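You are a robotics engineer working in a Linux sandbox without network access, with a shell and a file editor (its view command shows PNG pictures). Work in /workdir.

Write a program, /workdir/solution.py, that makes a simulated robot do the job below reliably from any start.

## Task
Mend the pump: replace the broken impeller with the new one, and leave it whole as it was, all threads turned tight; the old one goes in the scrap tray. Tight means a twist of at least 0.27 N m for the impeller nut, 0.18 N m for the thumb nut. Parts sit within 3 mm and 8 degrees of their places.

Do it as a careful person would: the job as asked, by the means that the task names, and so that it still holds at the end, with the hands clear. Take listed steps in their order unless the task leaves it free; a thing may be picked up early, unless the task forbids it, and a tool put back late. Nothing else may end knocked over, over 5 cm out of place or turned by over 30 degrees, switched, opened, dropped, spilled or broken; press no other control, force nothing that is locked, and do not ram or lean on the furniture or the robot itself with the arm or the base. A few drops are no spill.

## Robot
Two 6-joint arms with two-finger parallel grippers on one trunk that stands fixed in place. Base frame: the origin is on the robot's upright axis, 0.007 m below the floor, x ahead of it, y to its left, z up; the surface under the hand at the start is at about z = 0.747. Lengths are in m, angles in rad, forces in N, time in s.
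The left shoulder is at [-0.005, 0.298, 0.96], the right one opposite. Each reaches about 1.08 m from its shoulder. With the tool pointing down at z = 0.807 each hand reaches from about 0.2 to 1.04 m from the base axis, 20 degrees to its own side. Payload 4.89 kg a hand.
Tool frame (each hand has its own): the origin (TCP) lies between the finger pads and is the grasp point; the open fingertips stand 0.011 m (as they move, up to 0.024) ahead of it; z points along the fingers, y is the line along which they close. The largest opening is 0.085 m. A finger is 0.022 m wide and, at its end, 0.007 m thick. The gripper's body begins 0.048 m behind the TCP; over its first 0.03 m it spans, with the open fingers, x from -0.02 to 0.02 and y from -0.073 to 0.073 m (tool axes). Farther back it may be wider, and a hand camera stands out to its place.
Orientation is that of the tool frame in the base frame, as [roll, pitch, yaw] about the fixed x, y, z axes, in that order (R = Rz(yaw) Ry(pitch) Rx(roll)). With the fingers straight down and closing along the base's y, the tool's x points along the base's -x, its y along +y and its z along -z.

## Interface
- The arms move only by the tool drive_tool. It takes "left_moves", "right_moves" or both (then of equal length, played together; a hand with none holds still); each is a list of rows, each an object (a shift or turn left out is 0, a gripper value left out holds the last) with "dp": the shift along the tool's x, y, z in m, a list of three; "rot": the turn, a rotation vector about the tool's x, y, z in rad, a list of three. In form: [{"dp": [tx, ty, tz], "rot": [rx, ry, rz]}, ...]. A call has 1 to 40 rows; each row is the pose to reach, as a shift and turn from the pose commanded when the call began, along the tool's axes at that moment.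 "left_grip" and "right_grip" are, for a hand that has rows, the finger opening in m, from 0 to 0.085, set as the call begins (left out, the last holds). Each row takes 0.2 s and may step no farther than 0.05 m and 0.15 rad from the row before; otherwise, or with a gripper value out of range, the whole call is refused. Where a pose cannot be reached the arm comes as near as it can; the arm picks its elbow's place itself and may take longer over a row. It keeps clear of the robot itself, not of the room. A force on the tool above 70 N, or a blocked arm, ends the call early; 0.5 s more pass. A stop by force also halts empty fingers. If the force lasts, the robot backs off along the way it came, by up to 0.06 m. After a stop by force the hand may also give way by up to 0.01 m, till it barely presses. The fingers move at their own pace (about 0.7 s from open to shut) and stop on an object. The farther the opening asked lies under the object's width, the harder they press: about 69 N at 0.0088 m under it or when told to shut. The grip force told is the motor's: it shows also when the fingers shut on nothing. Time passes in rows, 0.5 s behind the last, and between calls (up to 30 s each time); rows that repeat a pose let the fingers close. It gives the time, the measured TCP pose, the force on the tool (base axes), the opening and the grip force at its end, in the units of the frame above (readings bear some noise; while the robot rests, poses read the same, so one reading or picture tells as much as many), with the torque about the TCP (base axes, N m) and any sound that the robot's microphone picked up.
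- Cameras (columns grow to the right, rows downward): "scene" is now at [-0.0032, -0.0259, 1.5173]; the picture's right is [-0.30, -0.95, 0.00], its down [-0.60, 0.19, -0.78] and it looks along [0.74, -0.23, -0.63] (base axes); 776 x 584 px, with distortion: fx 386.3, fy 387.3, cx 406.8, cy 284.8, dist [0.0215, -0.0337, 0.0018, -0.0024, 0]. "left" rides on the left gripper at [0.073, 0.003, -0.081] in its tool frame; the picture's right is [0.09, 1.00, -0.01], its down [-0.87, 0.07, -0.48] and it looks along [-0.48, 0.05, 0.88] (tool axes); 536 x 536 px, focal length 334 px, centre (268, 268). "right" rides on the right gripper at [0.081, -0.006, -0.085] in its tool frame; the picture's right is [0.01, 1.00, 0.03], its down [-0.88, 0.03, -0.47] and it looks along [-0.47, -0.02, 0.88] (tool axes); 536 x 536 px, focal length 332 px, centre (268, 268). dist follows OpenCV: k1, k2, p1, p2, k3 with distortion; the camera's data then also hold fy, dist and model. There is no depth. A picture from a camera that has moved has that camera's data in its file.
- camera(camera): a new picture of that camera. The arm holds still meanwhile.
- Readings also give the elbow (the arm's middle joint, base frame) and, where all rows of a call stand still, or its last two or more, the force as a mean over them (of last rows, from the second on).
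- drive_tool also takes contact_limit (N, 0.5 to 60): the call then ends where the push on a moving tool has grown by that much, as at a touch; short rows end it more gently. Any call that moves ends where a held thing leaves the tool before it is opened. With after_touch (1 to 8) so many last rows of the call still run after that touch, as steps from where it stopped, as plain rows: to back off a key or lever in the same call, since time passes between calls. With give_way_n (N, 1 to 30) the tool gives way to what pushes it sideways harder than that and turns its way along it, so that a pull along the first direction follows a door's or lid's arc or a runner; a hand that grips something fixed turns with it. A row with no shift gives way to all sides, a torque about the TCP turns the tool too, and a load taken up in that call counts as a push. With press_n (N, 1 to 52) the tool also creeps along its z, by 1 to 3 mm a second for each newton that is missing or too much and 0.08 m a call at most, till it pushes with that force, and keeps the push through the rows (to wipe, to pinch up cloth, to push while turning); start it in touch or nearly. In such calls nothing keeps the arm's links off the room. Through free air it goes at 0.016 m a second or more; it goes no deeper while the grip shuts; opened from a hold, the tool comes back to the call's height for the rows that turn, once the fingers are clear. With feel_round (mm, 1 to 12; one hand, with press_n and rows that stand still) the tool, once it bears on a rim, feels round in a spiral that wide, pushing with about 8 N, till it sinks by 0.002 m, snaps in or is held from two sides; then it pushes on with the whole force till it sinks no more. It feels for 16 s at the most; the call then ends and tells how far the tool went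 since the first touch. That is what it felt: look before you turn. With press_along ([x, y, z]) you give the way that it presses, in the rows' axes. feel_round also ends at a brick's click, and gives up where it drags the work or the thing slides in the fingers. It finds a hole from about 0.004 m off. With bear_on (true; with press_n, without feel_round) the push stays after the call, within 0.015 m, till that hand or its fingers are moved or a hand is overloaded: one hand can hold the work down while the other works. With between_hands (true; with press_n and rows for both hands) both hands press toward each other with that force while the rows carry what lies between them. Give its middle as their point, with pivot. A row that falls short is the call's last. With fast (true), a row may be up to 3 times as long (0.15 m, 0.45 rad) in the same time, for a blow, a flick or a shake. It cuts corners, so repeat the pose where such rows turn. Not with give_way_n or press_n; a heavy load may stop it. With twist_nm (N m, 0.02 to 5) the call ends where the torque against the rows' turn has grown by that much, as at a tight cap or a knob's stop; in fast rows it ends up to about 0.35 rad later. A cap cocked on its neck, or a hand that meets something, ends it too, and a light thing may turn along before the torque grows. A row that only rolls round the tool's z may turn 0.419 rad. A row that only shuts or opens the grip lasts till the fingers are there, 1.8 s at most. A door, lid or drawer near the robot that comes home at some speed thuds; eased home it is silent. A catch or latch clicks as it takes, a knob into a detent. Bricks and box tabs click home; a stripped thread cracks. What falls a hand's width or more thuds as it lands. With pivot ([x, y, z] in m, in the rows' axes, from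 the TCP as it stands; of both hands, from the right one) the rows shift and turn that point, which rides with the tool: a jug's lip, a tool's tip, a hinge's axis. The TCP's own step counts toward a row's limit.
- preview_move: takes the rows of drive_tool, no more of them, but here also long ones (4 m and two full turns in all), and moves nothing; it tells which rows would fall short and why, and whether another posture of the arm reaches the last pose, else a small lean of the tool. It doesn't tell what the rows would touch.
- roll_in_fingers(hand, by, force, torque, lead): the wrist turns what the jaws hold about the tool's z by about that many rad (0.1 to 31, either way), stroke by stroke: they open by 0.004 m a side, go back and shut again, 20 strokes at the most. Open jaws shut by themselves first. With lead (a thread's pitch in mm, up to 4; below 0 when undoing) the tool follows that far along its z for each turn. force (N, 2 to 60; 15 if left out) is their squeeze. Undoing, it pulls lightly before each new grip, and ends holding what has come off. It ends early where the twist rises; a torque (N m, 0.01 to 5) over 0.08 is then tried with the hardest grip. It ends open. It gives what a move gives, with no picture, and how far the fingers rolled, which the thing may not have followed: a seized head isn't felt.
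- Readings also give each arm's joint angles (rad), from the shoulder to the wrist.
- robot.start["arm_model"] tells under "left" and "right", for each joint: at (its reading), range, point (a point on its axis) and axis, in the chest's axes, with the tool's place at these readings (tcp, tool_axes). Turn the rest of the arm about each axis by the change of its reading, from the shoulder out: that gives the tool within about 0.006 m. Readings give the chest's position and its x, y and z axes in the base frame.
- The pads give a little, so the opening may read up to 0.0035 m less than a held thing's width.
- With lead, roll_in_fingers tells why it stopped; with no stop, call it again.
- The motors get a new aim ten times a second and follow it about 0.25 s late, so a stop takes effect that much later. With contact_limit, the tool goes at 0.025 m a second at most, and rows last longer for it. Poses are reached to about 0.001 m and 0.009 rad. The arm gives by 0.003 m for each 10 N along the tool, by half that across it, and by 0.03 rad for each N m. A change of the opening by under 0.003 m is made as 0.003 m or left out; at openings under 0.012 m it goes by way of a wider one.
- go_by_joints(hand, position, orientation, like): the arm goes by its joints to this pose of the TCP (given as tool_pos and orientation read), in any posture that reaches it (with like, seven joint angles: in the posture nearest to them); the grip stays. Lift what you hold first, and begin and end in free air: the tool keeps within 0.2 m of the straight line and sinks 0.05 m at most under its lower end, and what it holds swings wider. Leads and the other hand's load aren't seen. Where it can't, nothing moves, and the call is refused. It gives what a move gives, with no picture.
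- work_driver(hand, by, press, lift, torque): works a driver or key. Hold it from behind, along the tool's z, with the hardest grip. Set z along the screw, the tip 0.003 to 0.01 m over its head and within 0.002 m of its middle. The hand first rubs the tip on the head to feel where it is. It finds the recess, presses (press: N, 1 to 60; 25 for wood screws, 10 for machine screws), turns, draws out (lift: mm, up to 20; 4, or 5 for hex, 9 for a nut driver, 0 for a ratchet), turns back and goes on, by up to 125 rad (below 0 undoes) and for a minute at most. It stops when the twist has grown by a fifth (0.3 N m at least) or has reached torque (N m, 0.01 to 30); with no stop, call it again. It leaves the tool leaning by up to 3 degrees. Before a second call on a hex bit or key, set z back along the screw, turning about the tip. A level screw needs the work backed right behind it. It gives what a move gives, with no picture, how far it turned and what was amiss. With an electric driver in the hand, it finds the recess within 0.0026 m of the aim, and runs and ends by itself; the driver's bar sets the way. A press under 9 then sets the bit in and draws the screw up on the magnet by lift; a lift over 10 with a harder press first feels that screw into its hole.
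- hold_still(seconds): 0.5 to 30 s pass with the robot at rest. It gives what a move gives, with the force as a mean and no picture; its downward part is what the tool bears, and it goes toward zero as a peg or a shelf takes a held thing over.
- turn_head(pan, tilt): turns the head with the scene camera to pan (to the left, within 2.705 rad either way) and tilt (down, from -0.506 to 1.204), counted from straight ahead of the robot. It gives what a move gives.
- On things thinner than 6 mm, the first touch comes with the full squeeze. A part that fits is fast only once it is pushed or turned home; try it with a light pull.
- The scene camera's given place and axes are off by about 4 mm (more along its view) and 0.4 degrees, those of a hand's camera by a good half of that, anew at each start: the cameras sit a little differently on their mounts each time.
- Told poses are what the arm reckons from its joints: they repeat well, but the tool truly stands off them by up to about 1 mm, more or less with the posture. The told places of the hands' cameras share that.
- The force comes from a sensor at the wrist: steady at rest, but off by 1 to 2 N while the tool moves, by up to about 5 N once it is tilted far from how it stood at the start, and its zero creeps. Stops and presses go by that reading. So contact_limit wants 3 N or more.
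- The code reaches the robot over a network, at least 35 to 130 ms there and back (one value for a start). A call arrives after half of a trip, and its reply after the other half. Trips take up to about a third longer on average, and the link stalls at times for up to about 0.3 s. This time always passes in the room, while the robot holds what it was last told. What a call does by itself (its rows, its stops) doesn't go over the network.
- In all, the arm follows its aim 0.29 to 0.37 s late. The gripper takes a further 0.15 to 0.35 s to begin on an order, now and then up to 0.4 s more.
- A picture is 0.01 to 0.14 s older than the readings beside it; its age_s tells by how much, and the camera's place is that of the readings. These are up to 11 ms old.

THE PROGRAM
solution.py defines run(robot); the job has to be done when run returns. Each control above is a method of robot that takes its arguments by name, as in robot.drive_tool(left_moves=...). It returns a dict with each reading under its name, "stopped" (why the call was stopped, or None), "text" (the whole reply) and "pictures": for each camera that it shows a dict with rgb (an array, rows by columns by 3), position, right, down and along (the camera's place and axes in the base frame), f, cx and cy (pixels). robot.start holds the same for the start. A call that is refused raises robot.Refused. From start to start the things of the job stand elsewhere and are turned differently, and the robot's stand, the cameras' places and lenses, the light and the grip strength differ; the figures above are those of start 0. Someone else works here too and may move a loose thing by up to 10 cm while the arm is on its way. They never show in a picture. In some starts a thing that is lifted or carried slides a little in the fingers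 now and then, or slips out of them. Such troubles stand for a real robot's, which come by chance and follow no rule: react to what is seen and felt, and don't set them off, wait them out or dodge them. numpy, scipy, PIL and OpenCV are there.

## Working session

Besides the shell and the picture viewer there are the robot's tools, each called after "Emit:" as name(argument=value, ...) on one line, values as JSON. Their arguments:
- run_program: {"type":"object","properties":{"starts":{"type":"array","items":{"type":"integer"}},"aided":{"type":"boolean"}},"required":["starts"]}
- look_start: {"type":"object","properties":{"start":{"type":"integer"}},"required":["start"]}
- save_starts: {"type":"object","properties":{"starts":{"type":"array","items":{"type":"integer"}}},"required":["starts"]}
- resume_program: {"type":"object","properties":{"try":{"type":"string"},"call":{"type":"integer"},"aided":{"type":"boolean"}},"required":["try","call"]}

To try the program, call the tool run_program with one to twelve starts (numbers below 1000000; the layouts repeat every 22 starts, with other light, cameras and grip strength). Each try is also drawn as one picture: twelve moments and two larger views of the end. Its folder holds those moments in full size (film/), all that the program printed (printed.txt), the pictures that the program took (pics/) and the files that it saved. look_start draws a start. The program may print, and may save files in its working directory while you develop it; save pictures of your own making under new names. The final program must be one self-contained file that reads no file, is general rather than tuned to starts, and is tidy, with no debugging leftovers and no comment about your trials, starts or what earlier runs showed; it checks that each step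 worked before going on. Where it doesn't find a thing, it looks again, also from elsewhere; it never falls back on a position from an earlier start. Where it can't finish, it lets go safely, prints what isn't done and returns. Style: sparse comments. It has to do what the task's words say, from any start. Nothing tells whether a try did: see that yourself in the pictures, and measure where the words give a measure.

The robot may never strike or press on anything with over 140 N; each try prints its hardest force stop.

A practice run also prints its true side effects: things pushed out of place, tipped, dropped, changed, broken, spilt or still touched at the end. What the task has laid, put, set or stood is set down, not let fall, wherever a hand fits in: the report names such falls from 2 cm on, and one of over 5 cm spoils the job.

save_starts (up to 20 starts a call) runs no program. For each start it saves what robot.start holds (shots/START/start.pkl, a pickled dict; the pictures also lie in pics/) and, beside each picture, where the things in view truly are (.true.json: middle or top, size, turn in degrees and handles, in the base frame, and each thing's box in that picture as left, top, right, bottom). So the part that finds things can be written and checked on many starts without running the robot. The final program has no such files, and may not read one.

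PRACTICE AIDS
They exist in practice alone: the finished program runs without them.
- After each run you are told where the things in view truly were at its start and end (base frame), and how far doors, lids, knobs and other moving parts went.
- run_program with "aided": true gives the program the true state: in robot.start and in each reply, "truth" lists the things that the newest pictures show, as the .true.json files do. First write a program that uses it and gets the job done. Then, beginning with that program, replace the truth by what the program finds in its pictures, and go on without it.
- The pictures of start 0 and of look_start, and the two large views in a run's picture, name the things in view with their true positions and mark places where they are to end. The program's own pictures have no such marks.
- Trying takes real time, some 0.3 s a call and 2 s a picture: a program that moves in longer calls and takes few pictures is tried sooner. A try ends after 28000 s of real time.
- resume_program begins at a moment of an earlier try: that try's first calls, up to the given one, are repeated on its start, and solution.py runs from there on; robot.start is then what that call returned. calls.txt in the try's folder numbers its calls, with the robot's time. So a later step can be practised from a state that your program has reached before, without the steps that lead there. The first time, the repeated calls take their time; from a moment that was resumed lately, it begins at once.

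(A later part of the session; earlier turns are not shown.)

```bash
cd /workdir && wc -l src/*.py && cat src/f_job.py
```

```text
   62 src/a_head.py
  101 src/b_shapes.py
  221 src/c_vision.py
  141 src/d_parts.py
  185 src/e_hand.py
  802 src/f_job.py
   57 src/z_dev.py
 1569 total


PUMP_TOP = 0.1654
HOVER = 0.06
FAR_SIDE = 0.07
LEANS = np.arange(-8, 5) * 0.125
PROBES = np.r_[np.zeros((1, 3)), 0.8 * ring(3), -0.8 * ring(3), np.zeros((1, 3)), 1.6 * ring(8)] * MM
# Upright cylinders (x, y, radius, height in the pump's frame) round its body, ears, outlet and plug.
HOUSING = [(0, 0, 0.06, 0.111), (0, 0.063, 0.015, 0.111), (0, -0.063, 0.015, 0.111), (0.065, 0, 0.022, 0.11),
           (-0.06, 0.035, 0.018, 0.06)]


def beyond(places, cylinders):
    """How far each place lies beside each upright cylinder (x, y, radius, ...)."""
    return norm(places[..., None, :2] - cylinders[:, :2]) - cylinders[:, 2]


class Part:
    def __init__(self, kind, y, z, mounted=True):
        self.kind, self.seat, self.mounted = kind, np.array([0, y, z]) * MM, mounted
        self.peg = np.array([0, y, 148.3 if y else 159]) * MM
        self.pose = None
        self.dropped = False


class Bench:
    """What is known of the table and the things on it, and the ways to look at them."""

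    def __init__(self, robot):
        self.robot = robot
        readings = dict(robot.start)
        self.hands = [Hand(robot, side, readings) for side in ('left', 'right')]
        self.head = readings['head pan, tilt']
        self.table = 0.745
        self.hand = self.pump = self.rim = None
        self.thumbs = [Part(THUMB, y, 138.3) for y in (STUD, -STUD)]
        self.cover, self.nut, self.washer = Part(COVER, 0, 112), Part(BRASS, 0, 147.4), Part(WASHER, 0, 144.3)
        self.old, self.new = Part(OLD, 0, 122.3), Part(NEW, 0, 122.3, mounted=False)
        self.parts = self.thumbs + [self.cover, self.nut, self.washer, self.old, self.new]

    @property
    def tray(self):
        return at(self.rim.mean(0), self.table)

    def pump_shape(self, without=None):
        shape = BODY
        for part in self.parts[:3] if self.cover.mounted and without is not self.cover else self.parts:
            if part.mounted and part is not without:
                shape = shape.plus(part.kind.shape, part.seat)
        return shape

    def loose(self, without=None):
        return [part for part in self.parts if part.pose and not part.mounted and part is not without]

    def obstacles(self, without=None):
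        """Upright cylinders (x, y, radius, foot, top) round the known things."""
        things = [[*self.pump.world([x, y, 0])[:2], r, self.table, self.pump.world(h * UP)[2]] for x, y, r, h in HOUSING]
        things += list(self.pump_shape(without).bounds(self.pump))
        things += [row for part in self.loose(without) for row in part.kind.shape.bounds(part.pose)]
        for side in zip(self.rim, np.roll(self.rim, 1, 0)):
            things += [[x, y, 0.006, z, z + 0.024] for x, y, z in np.linspace(*side, 18)]
        return np.array(things)

    def room(self, hand, tool, things, gap=None):
        """How far a hand keeps from the table and these things; with a gap, its pads count too."""
        balls = hand.balls(tool)
        height = (balls[:, 2] - balls[:, 3]).min() - self.table
        if gap is not None:
            pads = list(product((-0.007, 0, 0.007), (-gap / 2 - 0.004, gap / 2 + 0.004), (-0.004, -0.014)))
            balls = np.r_[balls, np.c_[tool.world(pads + tip_length(gap) * UP), np.zeros(len(pads))]]
        beside, above = beyond(balls, things), balls[:, None, 2] - things[:, 4]
        apart = np.hypot(np.maximum(beside, 0), np.maximum(above, 0)) + np.minimum(np.maximum(beside, above), 0)
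        return min((apart.min(1) - balls[:, 3]).min(), height)

    def hardship(self, hand, tool, things, gap=None):
        """A cost for want of reach or room, and for leaning over the unknown far side of the table."""
        over = tool.world([0, 0, -0.3])[0] - max(tool.pos[0], self.pump.pos[0] + FAR_SIDE)
        return (hand.awkwardness(tool) + 15 * max(over, 0)
                + (40 if gap is None else 300) * max(0.008 - self.room(hand, tool, things, gap), 0))

    def posture(self, hand, places, part=None, leans=np.arange(7) * 0.1):
        """The turn of the tool, as upright as may be, with reach and room at these places."""
        def cost(turn):
            return abs(turn[1]) + sum(self.hardship(hand, Pose(place, facing(*turn)), things) for place in places)

        things = self.obstacles(part)
        return facing(*min(product(np.arange(-10, 11) * 0.2, leans), key=cost))

    def travel(self, hand, pos, rot, grip=None):
        for other in self.hands:
            if other is not hand:
                other.park()
        start = hand.aim
        if norm((pos - start.pos)[:2]) > 0.02 or norm(rotvec(start.rot.T @ rot)) > 0.3:
            lean = max(norm(rot[:2, 2]), norm(start.rot[:2, 2]))
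            near = norm(np.linspace(start.pos, pos, 30)[:, :2] - self.pump.pos[:2]).min() < 0.185 + 0.3 * lean
            hang = max(hand.held.pos[2], 0.024) if hand.load else 0.024
            height = self.table + (PUMP_TOP * self.pump.scale if near else 0.055) + hang + 0.014 + 0.04 * lean
            height = max([height] + [end[2] for end in (start.pos, pos) if end[0] > self.pump.pos[0] + FAR_SIDE])
            if start.pos[2] < height - 2 * MM:
                hand.go(hand.within_reach(at(start.pos, height), start.rot))
            if pos[2] < height - 2 * MM:
                hand.go(hand.within_reach(at(pos, height), rot), rot, grip=grip)
        hand.go(pos, rot, grip=grip)

    def look_at(self, hand, point, distance=HOVER, part=None, grip=None):
        rot, things = self.posture(hand, [point + distance / 2 * UP], part), self.obstacles()
        pos = hand.within_reach(point + distance * rot[:, 2] / rot[2, 2], rot)
        while self.room(hand, Pose(pos, rot), things, grip or hand.gap) < 0.016:
            pos = hand.within_reach(pos + 0.01 * UP, rot)
        self.travel(hand, pos, rot, grip)
        return hand.view()

    def look_twice(self, hand, point, distance, part):
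        """Two pictures of a point, a hand's width apart."""
        first = self.look_at(hand, point, distance, part, part.kind.grip + 0.03)
        things, rot = self.obstacles(), hand.aim.rot
        places = [hand.within_reach(hand.aim.pos + side * rot[:, 1] + rise * UP, rot)
                  for rise in (0.02, 0.06) for side in (-0.05, 0.05)] + [hand.aim.pos + 0.05 * UP]
        hand.go(max(places, key=lambda place: min(0.015, *(self.room(hand, Pose(on_way, rot), things, hand.gap)
                                                           for on_way in np.linspace(hand.aim.pos, place, 5)))))
        views = [first, hand.view()]
        for view in views:
            view.blockers = [(self.pump_shape(part).plus(MOTOR, np.zeros(3)), self.pump)]
        return views

    def scene_views(self, as_is=True):
        """Pictures from the head: as it is, then with the arms out of the way and the head turned."""
        for pan in [None] * as_is + [0, -0.3, 0.3]:
            if pan is not None:
                for hand in self.hands:
                    hand.park()
                self.robot.turn_head(pan=self.head[0] + pan, tilt=self.head[1])
            view = View(self.robot.camera(camera='scene')['pictures']['scene'])
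            keep(view)  #DBG
            yield view

    def free_spot(self, part, hand, taker=None):
        """A bare place on the table near the pump, for a hand to put a part and a taker to fetch it."""
        radius, taker = part.kind.shape.radius, taker or hand
        for view in self.scene_views():
            plan = Plan(view, self.table)
            _, patches = cv2.connectedComponents(cv2.erode(plan.bare.astype(np.uint8), None))
            away = norm(plan.cells - self.pump.pos)
            table = patches == np.bincount(patches[away < 0.25], minlength=2)[1:].argmax() + 1
            table = cv2.morphologyEx(table.astype(np.uint8), cv2.MORPH_CLOSE, np.ones((5, 5)))
            rim = cv2.distanceTransform(table, cv2.DIST_L2, 3) * plan.step - radius
            near = (rim > 0.012) & (away > radius + 0.15) & (away < 0.45)
            cells, things = plan.cells[near], self.obstacles(part)
            space = beyond(cells, things).min(1) - radius
            good = ((space > 0.02) & (hand.strain(cells + 0.22 * UP) < -0.01)
                    & (cells[:, 0] > hand.shoulder[0] + 0.33) & (cells[:, 0] < self.pump.pos[0]))
            cost = (norm(cells - self.pump.pos + [0.21, 0, 0]) + 10 * np.maximum(0.05 - space, 0)
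                    + 30 * np.maximum(0.025 - rim[near], 0) + 30 * np.maximum(taker.strain(cells + 0.22 * UP) + 0.02, 0))
            if taker is hand:
                cost += 1.5 * np.maximum((cells[:, 1] - self.pump.pos[1]) * -np.sign(hand.shoulder[1]), 0)
            if good.any():
                return cells[good][cost[good].argmin()]
        raise Trouble('there is no free place on the table')

    def height_on_seat(self, views, part):
        """How far above its seat a part shows on the pump, or None if it is not there."""
        shape, seat = part.kind.shape, self.pump.carrying(Pose(part.seat))
        for view in views:
            view.blockers = [(self.pump_shape(part), self.pump)]
        trials = [seat.moved([0, 0, rise, 0, 0, 0]) for rise in np.arange(-2, 11 if part.kind.pitch else 4.1, 0.5) * MM]
        scores = [sum(support(view, shape, trial) for view in views) for trial in trials]
        best = trials[np.argmax(scores)]
        clear = np.mean([quality(view, shape, best) for view in views])
        colour = np.mean([colour_match(view, part.kind, best) for view in views])
        if part.kind is WASHER and sum(support(view, shape, best) - support(view, HUB, seat) for view in views) < 0.2:
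            clear = 0
        note('seat', part.kind.name, 'rise', (best.pos - seat.pos)[2] / MM, 'q', clear, 'col', colour, sum(support(view, shape, best) - support(view, HUB, seat) for view in views))  #DBG
        for view in views:
            view.blockers = []
        return (best.pos - seat.pos)[2] if clear * colour > 0.42 else None

    def inspect_pump(self, point, roll=np.pi / 2, height=HOVER, grip=None):
        """Hover over a point of the pump and fix its pose from two opposite sides; ends at the given roll."""
        hand = self.hand
        for attempt in range(4):
            rolls = np.clip(roll - np.copysign(np.pi, roll), -ROLL_LIMIT, ROLL_LIMIT), roll
            pos = self.pump.world(point) + height * UP
            self.travel(hand, pos, facing(hand.roll_at(pos, facing(0)) - np.clip(rolls[0], -0.5, 0.5)), grip)
            views = []
            for turn in rolls:
                hand.roll_to(turn)
                views.append(hand.view())
            shape, before = self.pump_shape(), self.pump
            guesses = [track(view, shape, before, 0.012)[0] for view in views]
            turn = pump_turn(views, shape, guesses)
            guesses = [track(view, shape, guess.turned(turn), 2 * MM, [0])[0] for view, guess in zip(views, guesses)]
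            pose, clear = fit_pose(views, shape, guesses, FREEDOMS[[0, 1, 5]])
            note('pump', pose.pos / MM, np.degrees(pose.yaw), 'moved', (pose.pos - before.pos) / MM, 'q', clear, [(g.pos - pose.pos)[:2] / MM for g in guesses])  #DBG
            if clear > 0.5:
                self.pump = pose
                if norm(pose.world(point) - before.world(point)) < 0.008:
                    return views
            else:
                self.seek_pump(0.09 + 0.05 * attempt)
        raise Trouble('the pump does not show clearly')

    def seek_pump(self, distance):
        shape = self.pump_shape()
        view = self.look_at(self.hand, self.pump.world([0, 0, PUMP_TOP]), distance)
        pose = search(view, shape, self.pump, 0.12)
        pose = track(view, shape, pose, 4 * MM)[0]
        pose, clear = track(view, shape, pose.turned(pump_turn([view], shape, [pose])), 2 * MM, [0])
        note('seek', pose.pos / MM, clear)  #DBG
        if clear > 0.38:
            self.pump = pose

    def standing_fit(self, views, part, place):
        shape = part.kind.shape
        pose = Pose(at(place, self.table), spin(part.pose.yaw if part.pose else 0), self.pump.scale)
        pose = search(views[0], shape, pose, 0.008 + 0.3 * part.kind.blob)
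        pose, _ = track(views[0], shape, pose, 2 * MM, np.radians(np.arange(-88, 90, 2)) if part.kind is COVER else None)
        return fit_pose(views, shape, [pose, search(views[1], shape, pose, 4 * MM)], FREEDOMS[[0, 1, 2, 5]])

    def spots_on_pump(self, views, kind):
        for _, place in Plan(views[0], self.table + 0.135).spots(kind):
            ray = (place - views[0].pos) / (place - views[0].pos)[2]
            line = place + np.linspace(-0.03, 0.04, 29)[:, None] * ray
            like = kind.likeness(views[1].tint(line[:, None] + 0.7 * kind.blob * ring(12))[..., :3]).mean(1) ** 4
            if norm((place - self.pump.pos)[:2]) < 0.09 and like.max() > 0.03:
                yield like @ line / like.sum()

    def taken(self, point, part):
        """Whether a point lies within some other part."""
        others = [(other, self.pump.carrying(Pose(other.seat)) if other.mounted else other.pose) for other in self.parts]
        return any(other.kind.shape.contains(pose.local(point), MM) for other, pose in others if pose and other is not part)

    def spot_part(self, views, part, near):
        """The best sighting of a loose part, or None."""
        kind, shape, things = part.kind, part.kind.shape, self.obstacles(part)

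        def evidence(fit):
            pose, clear = fit
            foot, count = shape.foot(pose), sum(len(view.edges(shape, pose)[0]) for view in views)
            under = things[beyond(foot, things) < 0.005, 4].max(initial=self.table)
            needed = 0.72 - 2 * shape.radius + 0.08 * (foot[0] > self.pump.pos[0] + FAR_SIDE)
            sound = (clear > needed and count > 80 and self.table - 0.012 < foot[2] < under + 0.012
                     and np.mean([colour_match(view, kind, pose) for view in views]) > 0.4
                     and (kind is not WASHER or all(abs(unit(pose.local(view.pos))[2]) > 0.4 for view in views))
                     and not self.taken(pose.world(shape.middle), part))
            return sound * (clear - 0.45 - 0.07 * np.sin(pose.tilt)) * count

        spots = Plan(views[0], self.table + shape.top / 2).spots(kind, 6)
        spots = [place for _, place in spots if not self.taken(place, part)]
        fits = [self.standing_fit(views, part, place) for place in spots[:4] + [near]]
        if part.dropped or not any(fit[1] > 0.88 - 3 * shape.radius and evidence(fit) for fit in fits):
            high = [place for place in self.spots_on_pump(views, kind) if part.dropped and not self.taken(place, part)]
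            fits += [fit for place in spots[:2] + high[:2] for fit in tumbled(views, shape, place, self.pump.scale)]
        pose, _ = best = max(fits, key=evidence)
        _LAST['fits'] = [(f, evidence(f)) for f in fits]  #DBG
< truncated lines 265-495 >
... hand, part, taker):
        """Take a part as it lies and put it on a free place, turned as far toward upright as the hand can."""
        pose, things = part.pose, self.obstacles(part)
        axis, ways = pose.rot[:, 2], []
        thin = part.kind is WASHER and pose.tilt == 0
        for yaw, lean in product(wrap(heading(axis) + np.arange(24) * np.pi / 12), [0] if thin else LEANS):
            rot = facing(yaw, lean)
            goal, width = part.kind.grasp(pose, rot)
            cost = self.hardship(hand, Pose(goal, rot), things, width + 0.012) + 0.3 * lean ** 2
            if abs(rot[:, 1] @ axis) < 0.15:
                ways += [(cost + 0.3 * end ** 2 + Pose(goal, facing(yaw, end) @ rot.T @ pose.rot).tilt, yaw, lean, end)
                         for end in LEANS]
            else:
                ways.append((cost + pose.tilt + 0.5, yaw, lean, lean))
        cost, yaw, lean, end = min(ways)
        note('way', cost, yaw, lean, end)  #DBG
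        if thin and cost > 0.3 and pose.pos[2] < self.table + 0.01:
            return self.drag_clear(hand, part)
        rot = facing(yaw, lean)
        self.travel(hand, part.kind.grasp(pose, rot)[0] + at(-0.05 * rot[:, 2], 0.05), rot, part.kind.grip + 0.012)
        self.pick(hand, part, [rot])
        place = self.free_spot(part, hand, taker)
        self.set_down(hand, place, self.posture(hand, [place + 0.025 * UP], part, [end]))
        part.dropped = pose.tilt > 0

    def drag_clear(self, hand, part):
        """Slide a flat part away from what it lies against, with the fingertips on it."""
        things, ways = self.obstacles(part), []
        for way in ring(24):
            rot = facing(heading(-way), 0.4)
            tool = Pose(part.pose.pos + 0.008 * way - rot @ [0.011, 0, tip_length(0)], rot)
            space = min(beyond(part.pose.pos + 0.05 * way, things).min(), 0.06)
            ways.append((self.hardship(hand, tool, things, 0) - 30 * space, way, tool))
        _, way, tool = min(ways, key=lambda option: option[0])
        self.travel(hand, tool.pos - 0.04 * tool.rot[:, 2], tool.rot, 0.004)
        hand.go(tool.pos + 0.008 * UP, tool.rot, step=0.004, contact_limit=5)
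        hand.lower(0.012)
        hand.work(hand.aim.pos + 0.05 * way, step=0.003, press_n=4)
        hand.go(hand.aim.pos + 0.03 * UP, step=0.01)
        part.pose = part.pose.moved([*0.05 * way, 0, 0, 0])

    def crossed_grips(self, part):
        return [facing(part.pose.yaw)] if part.kind is COVER else [facing(-np.pi / 4), facing(np.pi / 4)]

    def lay_ready(self, part, taker):
        """See to it that a loose part stands upright where a hand can take it from above."""
        for _ in range(8):
            hand, things = self.find(part, taker), self.obstacles(part)
            tools = [Pose(part.kind.grasp(part.pose, rot)[0], rot) for rot in self.crossed_grips(part)]
            handy = all(hand.strain(tool.pos) < 0 and self.room(hand, tool, things, part.kind.grip + 0.012) > 0.006
                        for tool in tools)
            if hand is taker and handy and part.pose.tilt == 0 and part.pose.pos[2] < self.table + 0.01:
                return
            self.move_into_open(hand, part, taker)
        raise Trouble(f'the {part.kind.name} cannot be stood within reach')

    def tug(self):
        """Pull lightly on what the fingers hold; true if it stays."""
        hand = self.hand
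        level = hand.pose.pos[2]
        hand.work(at(hand.aim.pos, level + 2.6 * MM))
        fast = hand.pose.pos[2] < level + 1.2 * MM
        if fast:
            hand.work(at(hand.aim.pos, level))
        return fast

    def seat_level(self, part):
        """The tool's height when it grips a part on its seat."""
        return self.pump.world(part.seat + (part.kind.shape.top - part.kind.depth) * UP)[2] + tip_length(part.kind.grip)

    def regrip(self, part, roll):
        hand, width = self.hand, part.kind.grip * self.pump.scale
        pos = at((hand.pose.pos + hand.aim.pos) / 2, max(hand.pose.pos[2], self.seat_level(part)))
        hand.release(width + 0.008)
        if norm(hand.aim.rot[:2, 2]) > 0.008:
            hand.go(pos, facing(hand.aim.yaw))
        hand.roll_to(roll, pos)
        hand.grip(width - 0.007)
        if not hand.holding:
            raise Trouble(f'the fingers lost the {part.kind.name}')

    def stroke(self, part, roll, **options):
        hand = self.hand
        turn = roll - hand.roll
        return hand.work(at(hand.aim.pos, hand.pose.pos[2] - part.kind.pitch * turn / (2 * np.pi)), turn, **options)

    @contextmanager
    def steadied(self):
        """Meanwhile the other hand holds the pump by the ear on its side."""
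        helper = next(hand for hand in self.hands if hand is not self.hand)
        out = self.pump.rot[:, 1] * np.sign(self.pump.rot[1, 1] * helper.shoulder[1])
        rot = facing(heading(-out), 1.13)
        pos = self.pump.pos + self.pump.scale * (0.0615 * out + 0.106 * UP) - tip_length(0.024) * rot[:, 2]
        aside = pos + 0.1 * out + 0.06 * UP
        try:
            helper.go(aside, rot, grip=0.04)
            helper.go(pos - 0.024 * rot[:, 2], step=0.02)
            helper.go(pos, rot, step=0.004, contact_limit=5)
            helper.grip(0)
            if not helper.holding:
                raise Trouble('the other hand missed the pump')
            yield
        finally:
            helper.release(0.04)
            helper.go(aside, rot, step=0.02)

    def undo(self, part, pose):
        """Unscrew the gripped nut; gives its pose once it is free."""
        hand = self.hand
        level = hand.pose.pos[2]
        with self.steadied():
            for _ in range(3):
                hand.grip(0)
                self.stroke(part, 0.0, pace=0.25)
                if abs(hand.twist) < 0.1:
                    break
                self.regrip(part, ROLL_LIMIT)
        for _ in range(14):
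            self.stroke(part, -ROLL_LIMIT)
            foot = pose.pos[2] + hand.pose.pos[2] - level
            if foot > self.pump.world(part.seat)[2] + 3 * part.kind.pitch and not self.tug():
                return pose._replace(pos=at(hand.pose.pos, pose.pos[2] + hand.pose.pos[2] - level))
            self.regrip(part, ROLL_LIMIT)
        raise Trouble(f'the {part.kind.name} does not come off')

    def grip_roll(self, part):
        if part.kind is COVER:
            return self.hand.roll_at(self.pump.pos, facing(self.pump.yaw))
        return ROLL_LIMIT if part.kind.pitch else 1.0

    def check_seat(self, part):
        views = self.inspect_pump(at(part.seat, 0.155), self.grip_roll(part), grip=part.kind.grip + 0.02)
        rise = self.height_on_seat(views, part)
        if rise is not None:
            part.mounted, part.dropped = True, False
        return rise

    def take_off(self, part):
        """Lift a part off the pump; false if it is no longer on it."""
        hand = self.hand
        rise = self.check_seat(part) if part.mounted or part.dropped else None
        if not part.mounted:
            return False
        pose = self.pump.carrying(Pose(part.seat + max(rise or 0, 0) * UP * bool(part.kind.pitch)))
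        self.clasp(hand, part, pose, facing(hand.aim.yaw))
        if part.kind.pitch:
            pose = self.undo(part, pose)
        self.take_up(hand, part, pose)
        if hand.go(hand.aim.pos + (self.pump.world(part.peg)[2] + 0.006 - pose.pos[2]) * UP, step=0.004, contact_limit=10):
            hand.load, part.mounted = None, True
            raise Trouble(f'the {part.kind.name} is stuck')
        hand.go(hand.aim.pos + 0.012 * UP)
        if abs(hand.roll) > 1.5:
            hand.roll_to(0)
        return True

    def remove(self, part):
        if self.take_off(part):
            self.set_down(self.hand, self.free_spot(part, self.hand))
        else:
            self.lay_ready(part, self.hand)

    def scrap(self, part):
        hand, rot = self.hand, facing(0)
        taker = self.best_hand([self.tray + 0.06 * UP])
        if self.take_off(part) and hand.strain(self.tray + 0.2 * UP) > 0:
            self.set_down(hand, self.free_spot(part, hand, taker))
        if not hand.load:
            hand = taker
            self.lay_ready(part, hand)
            rot = self.posture(hand, [part.pose.pos + 0.04 * UP, self.tray + 0.04 * UP, self.tray + 0.11 * UP], part)
            self.pick(hand, part, [rot])
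        for _ in range(3):
            beside = 0.05 * rot[:, 1] * np.sign(hand.shoulder[1] - self.tray[1])
            self.travel(hand, hand.within_reach(self.tray + 0.16 * UP - rot @ hand.held.pos + beside, rot), rot)
            rim = tray_seen(hand.view(), self.table)
            note('tray', self.tray / MM, rim is not None and rim.mean(0) / MM)  #DBG
            if rim is None:
                self.find_tray()
            else:
                self.rim, before = rim, self.tray
                if norm(self.tray - before) < 0.04:
                    break
        if hand.strain(self.tray + 0.04 * UP, rot) > 0.02:
            raise Trouble('the scrap tray is out of reach')
        self.set_down(hand, at(self.tray, self.table + 0.004), rot)
        view = self.look_at(hand, self.tray, 0.15, part, 0.085)
        rim = tray_seen(view, self.table)
        pose, clear = track(view, part.kind.shape, part.pose, 0.01)
        note('tray after', rim is not None and rim.mean(0) / MM, pose.pos / MM, clear)  #DBG
        if rim is None or clear < 0.45 or norm((pose.pos - rim.mean(0))[:2]) > 0.025:
            raise Trouble('the broken impeller is not in the scrap tray')

    def put_on(self, part):
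        """Slide the held part onto its shaft or studs, or start it on its thread."""
        hand, kind = self.hand, part.kind
        roll = -ROLL_LIMIT if kind.pitch else self.grip_roll(part)
        views = self.inspect_pump(at(part.seat, 0.159), roll, hand.held.pos[2] + 0.024)
        seen = self.in_fingers(hand, views[1]) or self.in_fingers(hand, views[0])
        if seen is None or norm(seen.pos - hand.held.pos) > 1.9 * MM:
            raise Trouble(f'the {kind.name} has slid in the fingers')
        turn = wrap(self.pump.yaw - hand.aim.carrying(seen).yaw, np.pi) if kind is COVER else 0
        rot = facing(hand.aim.yaw + turn)
        mouth = self.pump.world(at(part.seat, 0.1483) if kind is COVER else part.peg) - rot @ hand.held.pos
        needed = 2 * MM if kind.pitch else 0.008
        for offset in PROBES:
            hand.go(mouth + offset + 0.004 * UP, rot, step=0.008)
            hand.settle(mouth + offset + 0.004 * UP, rot)
            hand.lower(0.015)
            depth = mouth[2] - hand.pose.pos[2]
            note('sunk', depth / MM, offset / MM)  #DBG
            if depth > needed and (self.start_thread(part) if kind.pitch else self.push_home(part, rot)):
                hand.load, part.mounted = None, True
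                return
            if kind.pitch:
                needed = min(needed, depth + 2.8 * MM)
            if depth > needed:
                hand.go(at(hand.aim.pos, mouth[2] + 0.004), step=0.004)
        raise Trouble(f'the {kind.name} does not go on')

    def push_home(self, part, rot):
        hand = self.hand
        level = (self.pump.world(part.seat) - rot @ hand.held.pos)[2]
        hand.go(at(hand.aim.pos, level + 0.003), rot, step=0.003, contact_limit=8)
        hand.go(hand.aim.pos - 0.01 * UP, step=MM, contact_limit=5)
        note('seated', (hand.pose.pos[2] - level) / MM)  #DBG
        return hand.pose.pos[2] < level + 0.005

    def start_thread(self, part):
        hand = self.hand
        self.stroke(part, ROLL_LIMIT, press_n=4)
        hand.aim = hand.aim.moved([0, 0, -1.6 * MM, 0, 0, 0])
        return self.tug()

    def nip_up(self, part):
        """Turn a seated nut on in small steps; gives the twist that it bore."""
        hand, twists = self.hand, [0.0]
        if hand.roll > ROLL_LIMIT - 1:
            self.regrip(part, hand.roll - np.pi / 2)
        hand.grip(0)
        while len(twists) < 17 and min(twists[-2:]) < 1.6 * part.kind.torque:
            hand.work(hand.aim.pos, 0.06)
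            twists.append(hand.twist)
            if len(twists) > 5 and max(twists) < 0.09:
                break
        note('twists', twists, hand.idle)  #DBG
        return sorted(twists)[-2]

    def tighten(self, part):
        with self.steadied():
            for _ in range(16):
                self.regrip(part, -ROLL_LIMIT)
                note('left', (self.hand.pose.pos[2] - self.seat_level(part)) / MM)  #DBG
                if self.stroke(part, ROLL_LIMIT, pace=0.18, twist_nm=0.13) and self.nip_up(part) > 1.2 * part.kind.torque:
                    return self.withdraw(self.hand)
        raise Trouble(f'the {part.kind.name} does not get tight')

    def mount(self, part):
        hand, kind = self.hand, part.kind
        rise = self.check_seat(part) if part.mounted or part.dropped else None
        if rise is None:
            part.mounted = False
            self.lay_ready(part, hand)
            self.pick(hand, part, self.crossed_grips(part))
            self.put_on(part)
        elif kind.pitch:
            self.clasp(hand, part, self.pump.carrying(Pose(part.seat + rise * UP)), facing(hand.aim.yaw))
        if kind.pitch:
            self.tighten(part)
        else:
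            self.withdraw(hand)
        rise = self.check_seat(part)
        if rise is None or rise > 2 * MM:
            raise Trouble(f'the {kind.name} is not on its seat')

    def withdraw(self, hand):
        if hand.holding:
            hand.release(hand.gap + 0.012)
        if not hand.parked and hand.aim.pos[2] < self.table + 0.2:
            hand.go(hand.aim.pos + 0.03 * UP, step=0.012)

    def let_go(self):
        """Set down whatever is held and lift the fingers clear."""
        for hand in self.hands:
            try:
                if hand.load:
                    hand.load.dropped = True
                    hand.go(hand.aim.pos + 0.02 * UP, step=0.005)
                    self.set_down(hand, self.free_spot(hand.load, hand))
                else:
                    self.withdraw(hand)
            except (Trouble, self.robot.Refused) as trouble:
                print(f'While letting go: {trouble}.')

    def persist(self, step, arguments):
        for _ in range(5):
            try:
                step(*arguments)
                return True
            except (Trouble, self.robot.Refused) as trouble:
                print(f'Hitch: {trouble}.')
                note('HITCH', str(trouble))  #DBG
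                self.let_go()
        return False


def run(robot):
    job = Job(robot)
    job = restore(job)  #DBG
    steps = job.steps()
    steps = steps[getattr(job, 'done', 0):]  #DBG
    while steps and job.persist(*steps[0][1:]):
        steps.pop(0)
        if checkpoint(job, steps): return  #DBG
    for hand in job.hands:
        job.persist(hand.park, ())
    print('Not done: ' + '; '.join(step[0] for step in steps) + '.' if steps else 'The pump is mended.')
```

```bash
cd /workdir && cat src/e_hand.py
```

```text
ROLL_LIMIT = 2.9
GRIPPER = np.array([[0, 0.035, -0.02, 0.02], [0, -0.035, -0.02, 0.02], [0, 0.045, -0.055, 0.028],
                    [0, -0.045, -0.055, 0.028], [0, 0, -0.09, 0.042], [0, 0, -0.13, 0.045], [0, 0, -0.18, 0.05],
                    [0.08, 0, -0.095, 0.035]])


class Hand:
    """One arm. Rows count from the commanded pose, which is kept here as aim."""

    def __init__(self, robot, side, readings):
        self.robot, self.side, self.readings = robot, side, readings
        model = readings['arm_model'][side]
        self.shoulder = np.add(readings['chest position'], model['point'][0])
        self.aim = self.pose
        self.sense = np.sign(self.aim.rot[:, 2] @ model['axis'][-1])
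        self.fix = np.zeros(6)
        self.load = self.held = None
        self.parked, self.idle = False, 0.0

    def read(self, name):
        return np.array(self.readings[f'{self.side}_{name}'], float)

    @property
    def pose(self):
        return Pose(self.read('tool_pos'), Rotation.from_euler('xyz', self.read('orientation')).as_matrix())

    @property
    def roll(self):
        return self.sense * self.read('joint angles')[-1]

    @property
    def gap(self):
        return float(self.read('finger_gap'))

    @property
    def twist(self):
        """The torque about the upright, less what the sensor reads with empty fingers."""
        return self.read('ft_torque')[2] - self.idle

    @property
    def holding(self):
        return self.read('grasp_force') > 4 and self.gap > 2 * MM

    def wrist(self, pos, rot):
        """The middles of the three wrist joints for a pose of the tool, from the tool inward."""
        offset, outer = -0.134 * np.sign(self.shoulder[1]), pos - 0.242 * rot[:, 2]
        out = (outer - self.shoulder) * [1, 1, 0]
        angle = np.arcsin(np.clip(offset / norm(out), -1, 1))[..., None]
        across = np.sin(angle) * unit(out) + np.cos(angle) * np.cross(UP, unit(out))
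        middle = outer + 0.1 * unit(np.cross(across, rot[:, 2]))
        return outer, middle, middle - offset * across

    def strain(self, pos, rot=facing(0)):
        """How far a pose lies beyond the arm's easy reach."""
        return norm(self.wrist(pos, rot)[2] - self.shoulder) - 0.783

    def balls(self, tool):
        """Balls (x, y, z, radius) round the gripper, its camera and the wrist."""
        return np.r_[np.c_[tool.world(GRIPPER[:, :3]), GRIPPER[:, 3]],
                     np.c_[np.array(self.wrist(tool.pos, tool.rot)), [0.068] * 3]]

    def within_reach(self, pos, rot):
        return pos - 1.1 * max(self.strain(pos, rot) - 0.012, 0) * unit(at(pos - self.shoulder, 0))

    def swing(self, pos):
        return heading(pos - self.shoulder) - heading(self.aim.pos - self.shoulder)

    def roll_at(self, pos, rot):
        return wrap(self.roll + self.swing(pos) - Pose(pos, rot).yaw + self.aim.yaw)

    def awkwardness(self, tool):
        """A cost for stretching, and for pointing back at the shoulder or outward under the forearm."""
        back = unit(at(self.shoulder - tool.pos, 0))
        pointing = np.array([back, np.sign(self.shoulder[1]) * np.cross(back, UP)]) @ tool.rot[:, 2]
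        return (20 * max(self.strain(tool.pos, tool.rot), 0) + 5 * norm(np.maximum(pointing, 0)) ** 4
                + 0.04 * abs(tool.yaw) + 20 * max(abs(tool.yaw - heading(-back)) - 2.5, 0))

    def view(self):
        view = View(self.robot.camera(camera=self.side)['pictures'][self.side], self.fix, self.pose, self.gap)
        if self.load:
            view.blockers = [(self.load.kind.shape, view.tool.carrying(self.held))]
        keep(view, self)  #DBG
        return view

    def rest(self):
        self.readings.update(self.robot.hold_still(seconds=0.5))

    def drive(self, places, turns, grip=None, **options):
        options[f'{self.side}_moves'] = [{'dp': self.aim.local(place).tolist(), 'rot': turn.tolist()}
                                         for place, turn in zip(places, turns)]
        if grip is not None:
            options[f'{self.side}_grip'] = float(np.clip(grip, 0, 0.085))
        self.readings.update(self.robot.drive_tool(**options))
        stopped = self.readings['stopped']
        if stopped or 'press_n' in options:
            way = unit(places[-1] - self.aim.pos) if stopped and norm(turns[-1]) < 0.03 else UP
            on_line = self.aim.pos + way * (way @ (self.pose.pos - self.aim.pos))
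            self.aim = Pose(on_line if norm(on_line - self.pose.pos) < 2 * MM else self.pose.pos,
                            self.aim.rot if norm(turns[-1]) < 0.03 else self.pose.rot)
        else:
            self.aim = Pose(places[-1], self.aim.rot @ turned(turns[-1]))
        self.parked = False
        trace(self, options)  #DBG
        if not stopped and not self.holding:
            self.idle += 0.3 * self.twist
        if self.load and (stopped or not self.holding):
            self.check_load()
        return stopped

    def check_load(self):
        if not self.holding or 'left the tool' in self.readings['text']:
            self.rest()
            if not self.holding:
                part, self.load = self.load, None
                part.pose, part.dropped = self.pose.carrying(self.held), True
                raise Trouble(f'the {part.kind.name} slipped out of the fingers')

    def resync(self):
        """In free air the measured pose shows where the commanded one has drifted to."""
        error = np.r_[self.pose.pos - self.aim.pos, rotvec(self.pose.rot @ self.aim.rot.T)]
        self.aim = self.aim.moved(error * (0.5 if norm(error[:3]) < 3 * MM and norm(error[3:]) < 0.03 else 1))

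    def go(self, pos, rot=None, step=0.04, **options):
        """Move through free air; true if a touch ended it."""
        rot = self.aim.rot if rot is None else rot
        for _ in range(6):
            start = self.aim
            change = start.relative(Pose(pos, rot))
            lean = change.tilt * unit(np.cross(UP, change.rot[:, 2]))
            roll = self.roll_at(pos, rot) - self.roll - self.swing(pos)
            roll += wrap(rotvec(turned(-lean) @ change.rot)[2] - roll)
            count = int(max(norm(pos - start.pos) / step, (abs(roll) + norm(lean)) / 0.14)) + 1
            shares = np.arange(1, min(count, 40 if abs(roll) < 2.5 else 20) + 1) / count
            stopped = self.drive([start.pos + t * (pos - start.pos) for t in shares],
                                 [rotvec(turned(t * lean) @ spin(t * roll)) for t in shares], **options)
            if stopped and 'left the tool' not in stopped:
                if 'contact_limit' in options:
                    return True
                raise Trouble(f'the {self.side} arm was stopped')
            if not stopped and shares[-1] == 1:
                self.resync()
                if norm(self.pose.pos - pos) < 0.012 and norm(rotvec(self.pose.rot.T @ rot)) < 0.1:
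                    return False
                break
        raise Trouble(f'the {self.side} arm fell short')

    def settle(self, pos, rot):
        for _ in range(3):
            if norm((self.pose.pos - pos)[:2]) > 0.35 * MM:
                self.go(pos, rot)

    def work(self, pos, roll=0.0, step=0.004, pace=0.41, **options):
        """Shift and roll round the tool's axis (clockwise from above), also under load."""
        count = min(int(max(norm(pos - self.aim.pos) / step, abs(roll) / pace)) + 1, 40)
        shares = np.arange(1, count + 1)[:, None] / count
        return self.drive(self.aim.pos + shares * (pos - self.aim.pos), shares * roll * UP, **options)

    def roll_to(self, roll, pos=None):
        if abs(roll - self.roll) > 0.02 or pos is not None:
            self.work(self.aim.pos if pos is None else pos, roll - self.roll)
            self.resync()

    def grip(self, gap):
        self.work(self.aim.pos, grip=gap)

    def release(self, gap):
        self.load = None
        for _ in range(3):
            self.grip(gap)
            if not self.holding:
                break

    def lower(self, depth, step=1.2 * MM):
        """Go down gently; true if something was met."""
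        return self.go(self.aim.pos - depth * UP, step=step, contact_limit=3)

    def park(self):
        if not self.parked:
            rest = self.shoulder + [0.39, 0.18 * np.sign(self.shoulder[1]), 0.09]
            if self.aim.pos[2] < rest[2] - 0.085:
                self.go(at(self.aim.pos, rest[2] - 0.08))
            self.go(rest, facing(0))
            self.parked = True
```

```bash
cd /workdir && sed -n 262,500p src/f_job.py
```

```text
        lift, ray = shape.foot(pose)[2] - self.table, pose.pos - views[0].pos
        return pose._replace(pos=pose.pos - lift * ray / ray[2]) if lift < 0.014 else pose

    def places_to_look(self, part):
        if part.pose:
            if not part.dropped:
                yield at(part.pose.pos, self.table + part.kind.shape.top), HOVER
            yield at(part.pose.pos, self.table), 0.22
        if part.dropped:
            yield self.pump.world(PUMP_TOP * UP), HOVER + 0.02
        for view in self.scene_views(as_is=False):
            for _, place in Plan(view, self.table + part.kind.shape.top / 2).spots(part.kind, 4):
                in_reach = min(hand.strain(place) for hand in self.hands) < 0.12
                if in_reach and norm((place - self.pump.pos)[:2]) < 0.6 and not self.taken(place, part):
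                    yield place, 0.16 if place[0] < self.pump.pos[0] else 0.31
        for offset in 0.15 * ring(6):
            yield self.pump.pos + offset, 0.31

    def best_hand(self, places):
        return min(self.hands, key=lambda hand: (max(0, *(hand.strain(place) for place in places)), hand is not self.hand))

    def find(self, part, hand=None):
        """Find a loose part and end with a hand hovering near it; gives that hand."""
        for point, distance in self.places_to_look(part):
            for _ in range(4):
                eye = hand if hand and hand.strain(point) < 0.03 else self.best_hand([point + 0.03 * UP])
                pose = self.spot_part(self.look_twice(eye, point, distance, part), part, point)
                if pose is None:
                    break
                part.pose = pose
                top = at(part.kind.shape.foot(pose), part.kind.shape.bounds(pose)[:, 4].max())
                if distance == HOVER and norm((top - point)[:2]) < 0.015:
                    part.dropped = pose.tilt > 0 or pose.pos[2] > self.table + 0.01
                    return eye
                point, distance = top, HOVER
        raise Trouble(f'the {part.kind.name} is nowhere to be seen')

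    def find_tray(self):
        for view in self.scene_views():
            rim = tray_seen(view, self.table)
            if rim is not None:
                self.rim = rim
                return
        raise Trouble('the scrap tray is nowhere to be seen')


class Job(Bench):
    def __init__(self, robot):
        super().__init__(robot)
        self.home, self.drawn = None, np.zeros(3)

    def steps(self):
        steps = [('find the pump', self.survey, ())]
        steps += [(f'take off the {part.kind.name}', self.remove, (part,)) for part in self.parts[:5]]
        steps.append(('put the broken impeller in the scrap tray', self.scrap, (self.old,)))
        steps += [(f'fit the {part.kind.name}', self.mount, (part,))
                  for part in (self.new, self.washer, self.nut, self.cover, *self.thumbs)]
        return steps + [('leave the pump where it stood', self.put_back, ())]

    def touch(self, point, doubt):
        """The height of the surface at a point, felt with the fingertips."""
        hand = self.hand
        rot = self.posture(hand, [point + 0.04 * UP])
        tips = tip_length(0.024) * rot[:, 2] - 0.011 * norm(rot[:2, 2]) * UP
        self.travel(hand, point - tips + doubt * UP, rot, 0.024)
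        hand.grip(0.024)
        if not hand.lower(2 * doubt, 1.6 * MM):
            raise Trouble('the fingertips met no surface')
        height = (hand.pose.pos + tips)[2]
        hand.go(hand.aim.pos + 0.02 * UP)
        note('touch', height / MM)  #DBG
        return height

    def pump_strain(self, hand, shift=0.0):
        return max(hand.strain(self.pump.world(part.seat) + shift + 0.07 * UP) for part in self.thumbs)

    def survey(self):
        for hand in self.hands:
            hand.park()
        self.pump = next((pose for view in self.scene_views() for pose in pumps_seen(view, self.table)), None)
        if self.pump is None:
            raise Trouble('the pump is nowhere to be seen')
        self.find_tray()
        hand = self.hand = min(self.hands, key=self.pump_strain)
        self.table = self.touch(self.free_spot(self.new, hand), 0.028)
        for _ in range(4):
            seen = pumps_seen(self.look_at(hand, at(self.pump.pos, self.table + PUMP_TOP), 0.08, grip=0.06), self.table)
            if not seen:
                raise Trouble('the pump is not where it was seen')
            self.pump = track(hand.view(), self.pump_shape(), seen[0], 0.008, [0])[0]
            top = self.touch(self.pump.world([0, 0, PUMP_TOP]), 0.018)
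            self.pump = self.pump._replace(scale=(top - self.table) / PUMP_TOP)
            note('scale', self.pump.scale, 'strain', self.pump_strain(hand))  #DBG
            if self.pump_strain(hand) < 0.008:
                return self.calibrate()
            self.draw_pump_near()
        raise Trouble('the pump stays out of reach')

    def calibrate(self):
        hand, shape, views = self.hand, self.pump_shape(), []
        self.travel(hand, self.pump.world([0, 0, PUMP_TOP]) + 0.05 * UP, facing(0), 0.085)
        for roll in np.array([3, 1, -1, -3]) * np.pi / 4:
            hand.roll_to(roll)
            views.append(hand.view())
        fix, pose = calibrate(views, shape, self.pump)
        clear = np.mean([quality(view, shape, pose) for view in views])
        note('fix', fix / MM, pose.pos / MM, np.degrees(pose.yaw), 'q', clear)  #DBG
        if clear < 0.5:
            raise Trouble('the pump does not show clearly')
        if abs(pump_turn(views, shape, [pose] * 4)) > np.pi / 2:
            pose = pose.turned(np.pi)
        hand.fix, self.pump, self.home = fix, pose, pose._replace(pos=pose.pos - self.drawn)

    def draw_pump_near(self):
        shifts = [shift for shift in grid(0.25, 0.01).reshape(-1, 3) if self.pump_strain(self.hand, shift) < -0.01
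                  and abs(shift[1]) <= -0.5 * shift[0]]
        if not shifts:
            raise Trouble('the pump is out of reach')
        shift = min(shifts, key=lambda shift: norm(shift) + 5 * max(0.19 - norm((self.pump.pos + shift - self.tray)[:2]), 0))
        self.drawn = self.drawn + self.carry_pump(shift)

    def carry_pump(self, shift, turn=0.0):
        """Lift the closed pump by its neck just clear of the table, and shift and turn it; gives the shift made."""
        hand, neck = self.hand, self.pump.world([0, 0, PUMP_TOP])
        rot = self.posture(hand, [neck + 0.04 * UP, neck + shift + 0.04 * UP])
        self.travel(hand, neck - 0.05 * rot[:, 2], rot, COVER.grip + 0.02)
        self.pump = track(hand.view(), self.pump_shape(), self.pump, 0.01, [0])[0]
        self.clasp(hand, self.cover, self.pump.carrying(Pose(self.cover.seat)), rot)
        hand.grip(0)
        start, level = hand.aim.pos, hand.pose.pos[2]
        for rise in np.arange(6, 19, 2) * MM:
            hand.work(start + rise * UP, step=2 * MM)
            if hand.pose.pos[2] > level + 1.5 * MM:
                break
        if hand.holding:
            shares = np.linspace(0, 1, 25)[1:, None]
            hand.drive(hand.aim.pos + shares * shift, shares * turn * rot[2], contact_limit=25)
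        if hand.holding:
            hand.work(at(hand.aim.pos, start[2]), step=1.5 * MM)
        shift = at(hand.aim.pos - start, 0)
        self.pump = self.pump.moved([*shift, 0, 0, turn])
        hand.release(COVER.grip + 0.016)
        hand.go(hand.aim.pos - 0.04 * rot[:, 2])
        return shift

    def put_back(self):
        for _ in range(5):
            shift, turn = self.home.pos - self.pump.pos, wrap(self.home.yaw - self.pump.yaw)
            if abs(turn) > 0.08:
                self.carry_pump(0 * shift, turn)
            elif norm(shift) > 0.005:
                self.carry_pump(shift)
            else:
                return
            self.seek_pump(0.07)
        raise Trouble('the pump does not come back to its place')

    def clasp(self, hand, part, pose, rot):
        """Close in on a part along the tool's axis and shut the fingers on it."""
        kind, ahead = part.kind, rot[:, 2]
        goal, width = kind.grasp(pose, rot)
        tips = goal[2] + tip_length(width) * ahead[2] - 0.011 * norm(ahead[:2])
        start = goal + ahead * (kind.shape.bounds(pose)[:, 4].max() + 0.006 - tips) / ahead[2]
        if norm(rotvec(hand.aim.rot.T @ rot)) > 0.3 and norm(ahead[:2]) + norm(hand.aim.rot[:2, 2]) > 0.01:
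            self.travel(hand, start + 0.02 * UP, rot)
        hand.go(start, rot, step=0.012, grip=width + (0.009 if kind is WASHER else 0.012))
        hand.settle(start, rot)
        if kind is WASHER and not part.mounted:
            hand.go(goal + 0.003 * ahead, rot, step=1.2 * MM, contact_limit=3)
        else:
            hand.go(goal, rot, step=0.003, contact_limit=5)
        if hand.pose.pos[2] > goal[2] + 0.6 * kind.depth:
            raise Trouble(f'the fingers landed on the {kind.name}')
        hand.grip(width - 0.007)
        if abs(rot[:, 1] @ pose.rot[:, 2]) > 0.15:
            hand.grip(0)
            width = hand.gap
        if not hand.holding or abs(hand.gap - width) > 0.005:
            raise Trouble(f'the fingers missed the {kind.name}')

    def take_up(self, hand, part, pose):
        held = hand.pose.relative(pose)
        hand.load, hand.held = part, held._replace(pos=held.pos * [1, 0, 1])
        part.mounted, part.pose = False, None

    def in_fingers(self, hand, view):
        """Where the held part shows in the tool frame, if it shows clearly."""
        kind, view.blockers = hand.load.kind, []
        pose, clear = track(view, kind.shape, view.tool.carrying(hand.held), 6 * MM,
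                            np.radians(np.arange(-9, 10, 1.5)) if kind is COVER else None)
        seen = view.tool.relative(pose)
        note('held', kind.name, hand.held.pos / MM, 'seen', (seen.pos - hand.held.pos) / MM, np.degrees(rotvec(seen.rot @ hand.held.rot.T)[2]), 'q', clear)  #DBG
        return seen if clear > 0.4 else None

    def pick(self, hand, part, rots):
        """Pick a part off the table; a first grip across the last one centres it."""
        pose = part.pose
        for count, rot in enumerate(rots):
            if count:
                hand.release(part.kind.grip * pose.scale + 0.009)
                hand.go(hand.aim.pos + 0.004 * UP)
                hand.roll_to(hand.roll_at(hand.aim.pos, rot))
            self.clasp(hand, part, pose, rot)
            across = hand.pose.rot[:, 1]
            pose = part.pose = pose._replace(pos=pose.pos - hand.pose.local(pose.pos)[1] * at(across, 0))
        self.take_up(hand, part, pose)
        hand.go(hand.aim.pos + at(-0.05 * rot[:, 2], 0.02), step=0.006)
        if part.kind is COVER:
            hand.held = self.in_fingers(hand, hand.view()) or hand.held

    def set_down(self, hand, place, rot=None):
        part = hand.load
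        if rot is None:
            rot = facing(self.pump.yaw if part.kind is COVER else 0)
        pos = place - part.kind.shape.foot(Pose(np.zeros(3), rot).carrying(hand.held))
        pos[2] = max(pos[2], place[2] - tip_length(hand.gap) * rot[2, 2] + 0.011 * norm(rot[:2, 2]))
        self.travel(hand, pos + 0.03 * UP, rot)
        hand.go(pos + 0.011 * UP, rot, step=0.01)
        if not hand.lower(0.024, 1.5 * MM):
            raise Trouble(f'the {part.kind.name} met nothing to stand on')
        part.pose = hand.pose.carrying(hand.held)
        hand.release(hand.gap + 0.014)
        hand.go(hand.aim.pos + 0.04 * UP, step=0.015)

    def move_into_open(self, hand, part, taker):
        """Take a part as it lies and put it on a free place, turned as far toward upright as the hand can."""
        pose, things = part.pose, self.obstacles(part)
        axis, ways = pose.rot[:, 2], []
        thin = part.kind is WASHER and pose.tilt == 0
        for yaw, lean in product(wrap(heading(axis) + np.arange(24) * np.pi / 12), [0] if thin else LEANS):
            rot = facing(yaw, lean)
            goal, width = part.kind.grasp(pose, rot)
            cost = self.hardship(hand, Pose(goal, rot), things, width + 0.012) + 0.3 * lean ** 2
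            if abs(rot[:, 1] @ axis) < 0.15:
                ways += [(cost + 0.3 * end ** 2 + Pose(goal, facing(yaw, end) @ rot.T @ pose.rot).tilt, yaw, lean, end)
                         for end in LEANS]
            else:
                ways.append((cost + pose.tilt + 0.5, yaw, lean, lean))
        cost, yaw, lean, end = min(ways)
```

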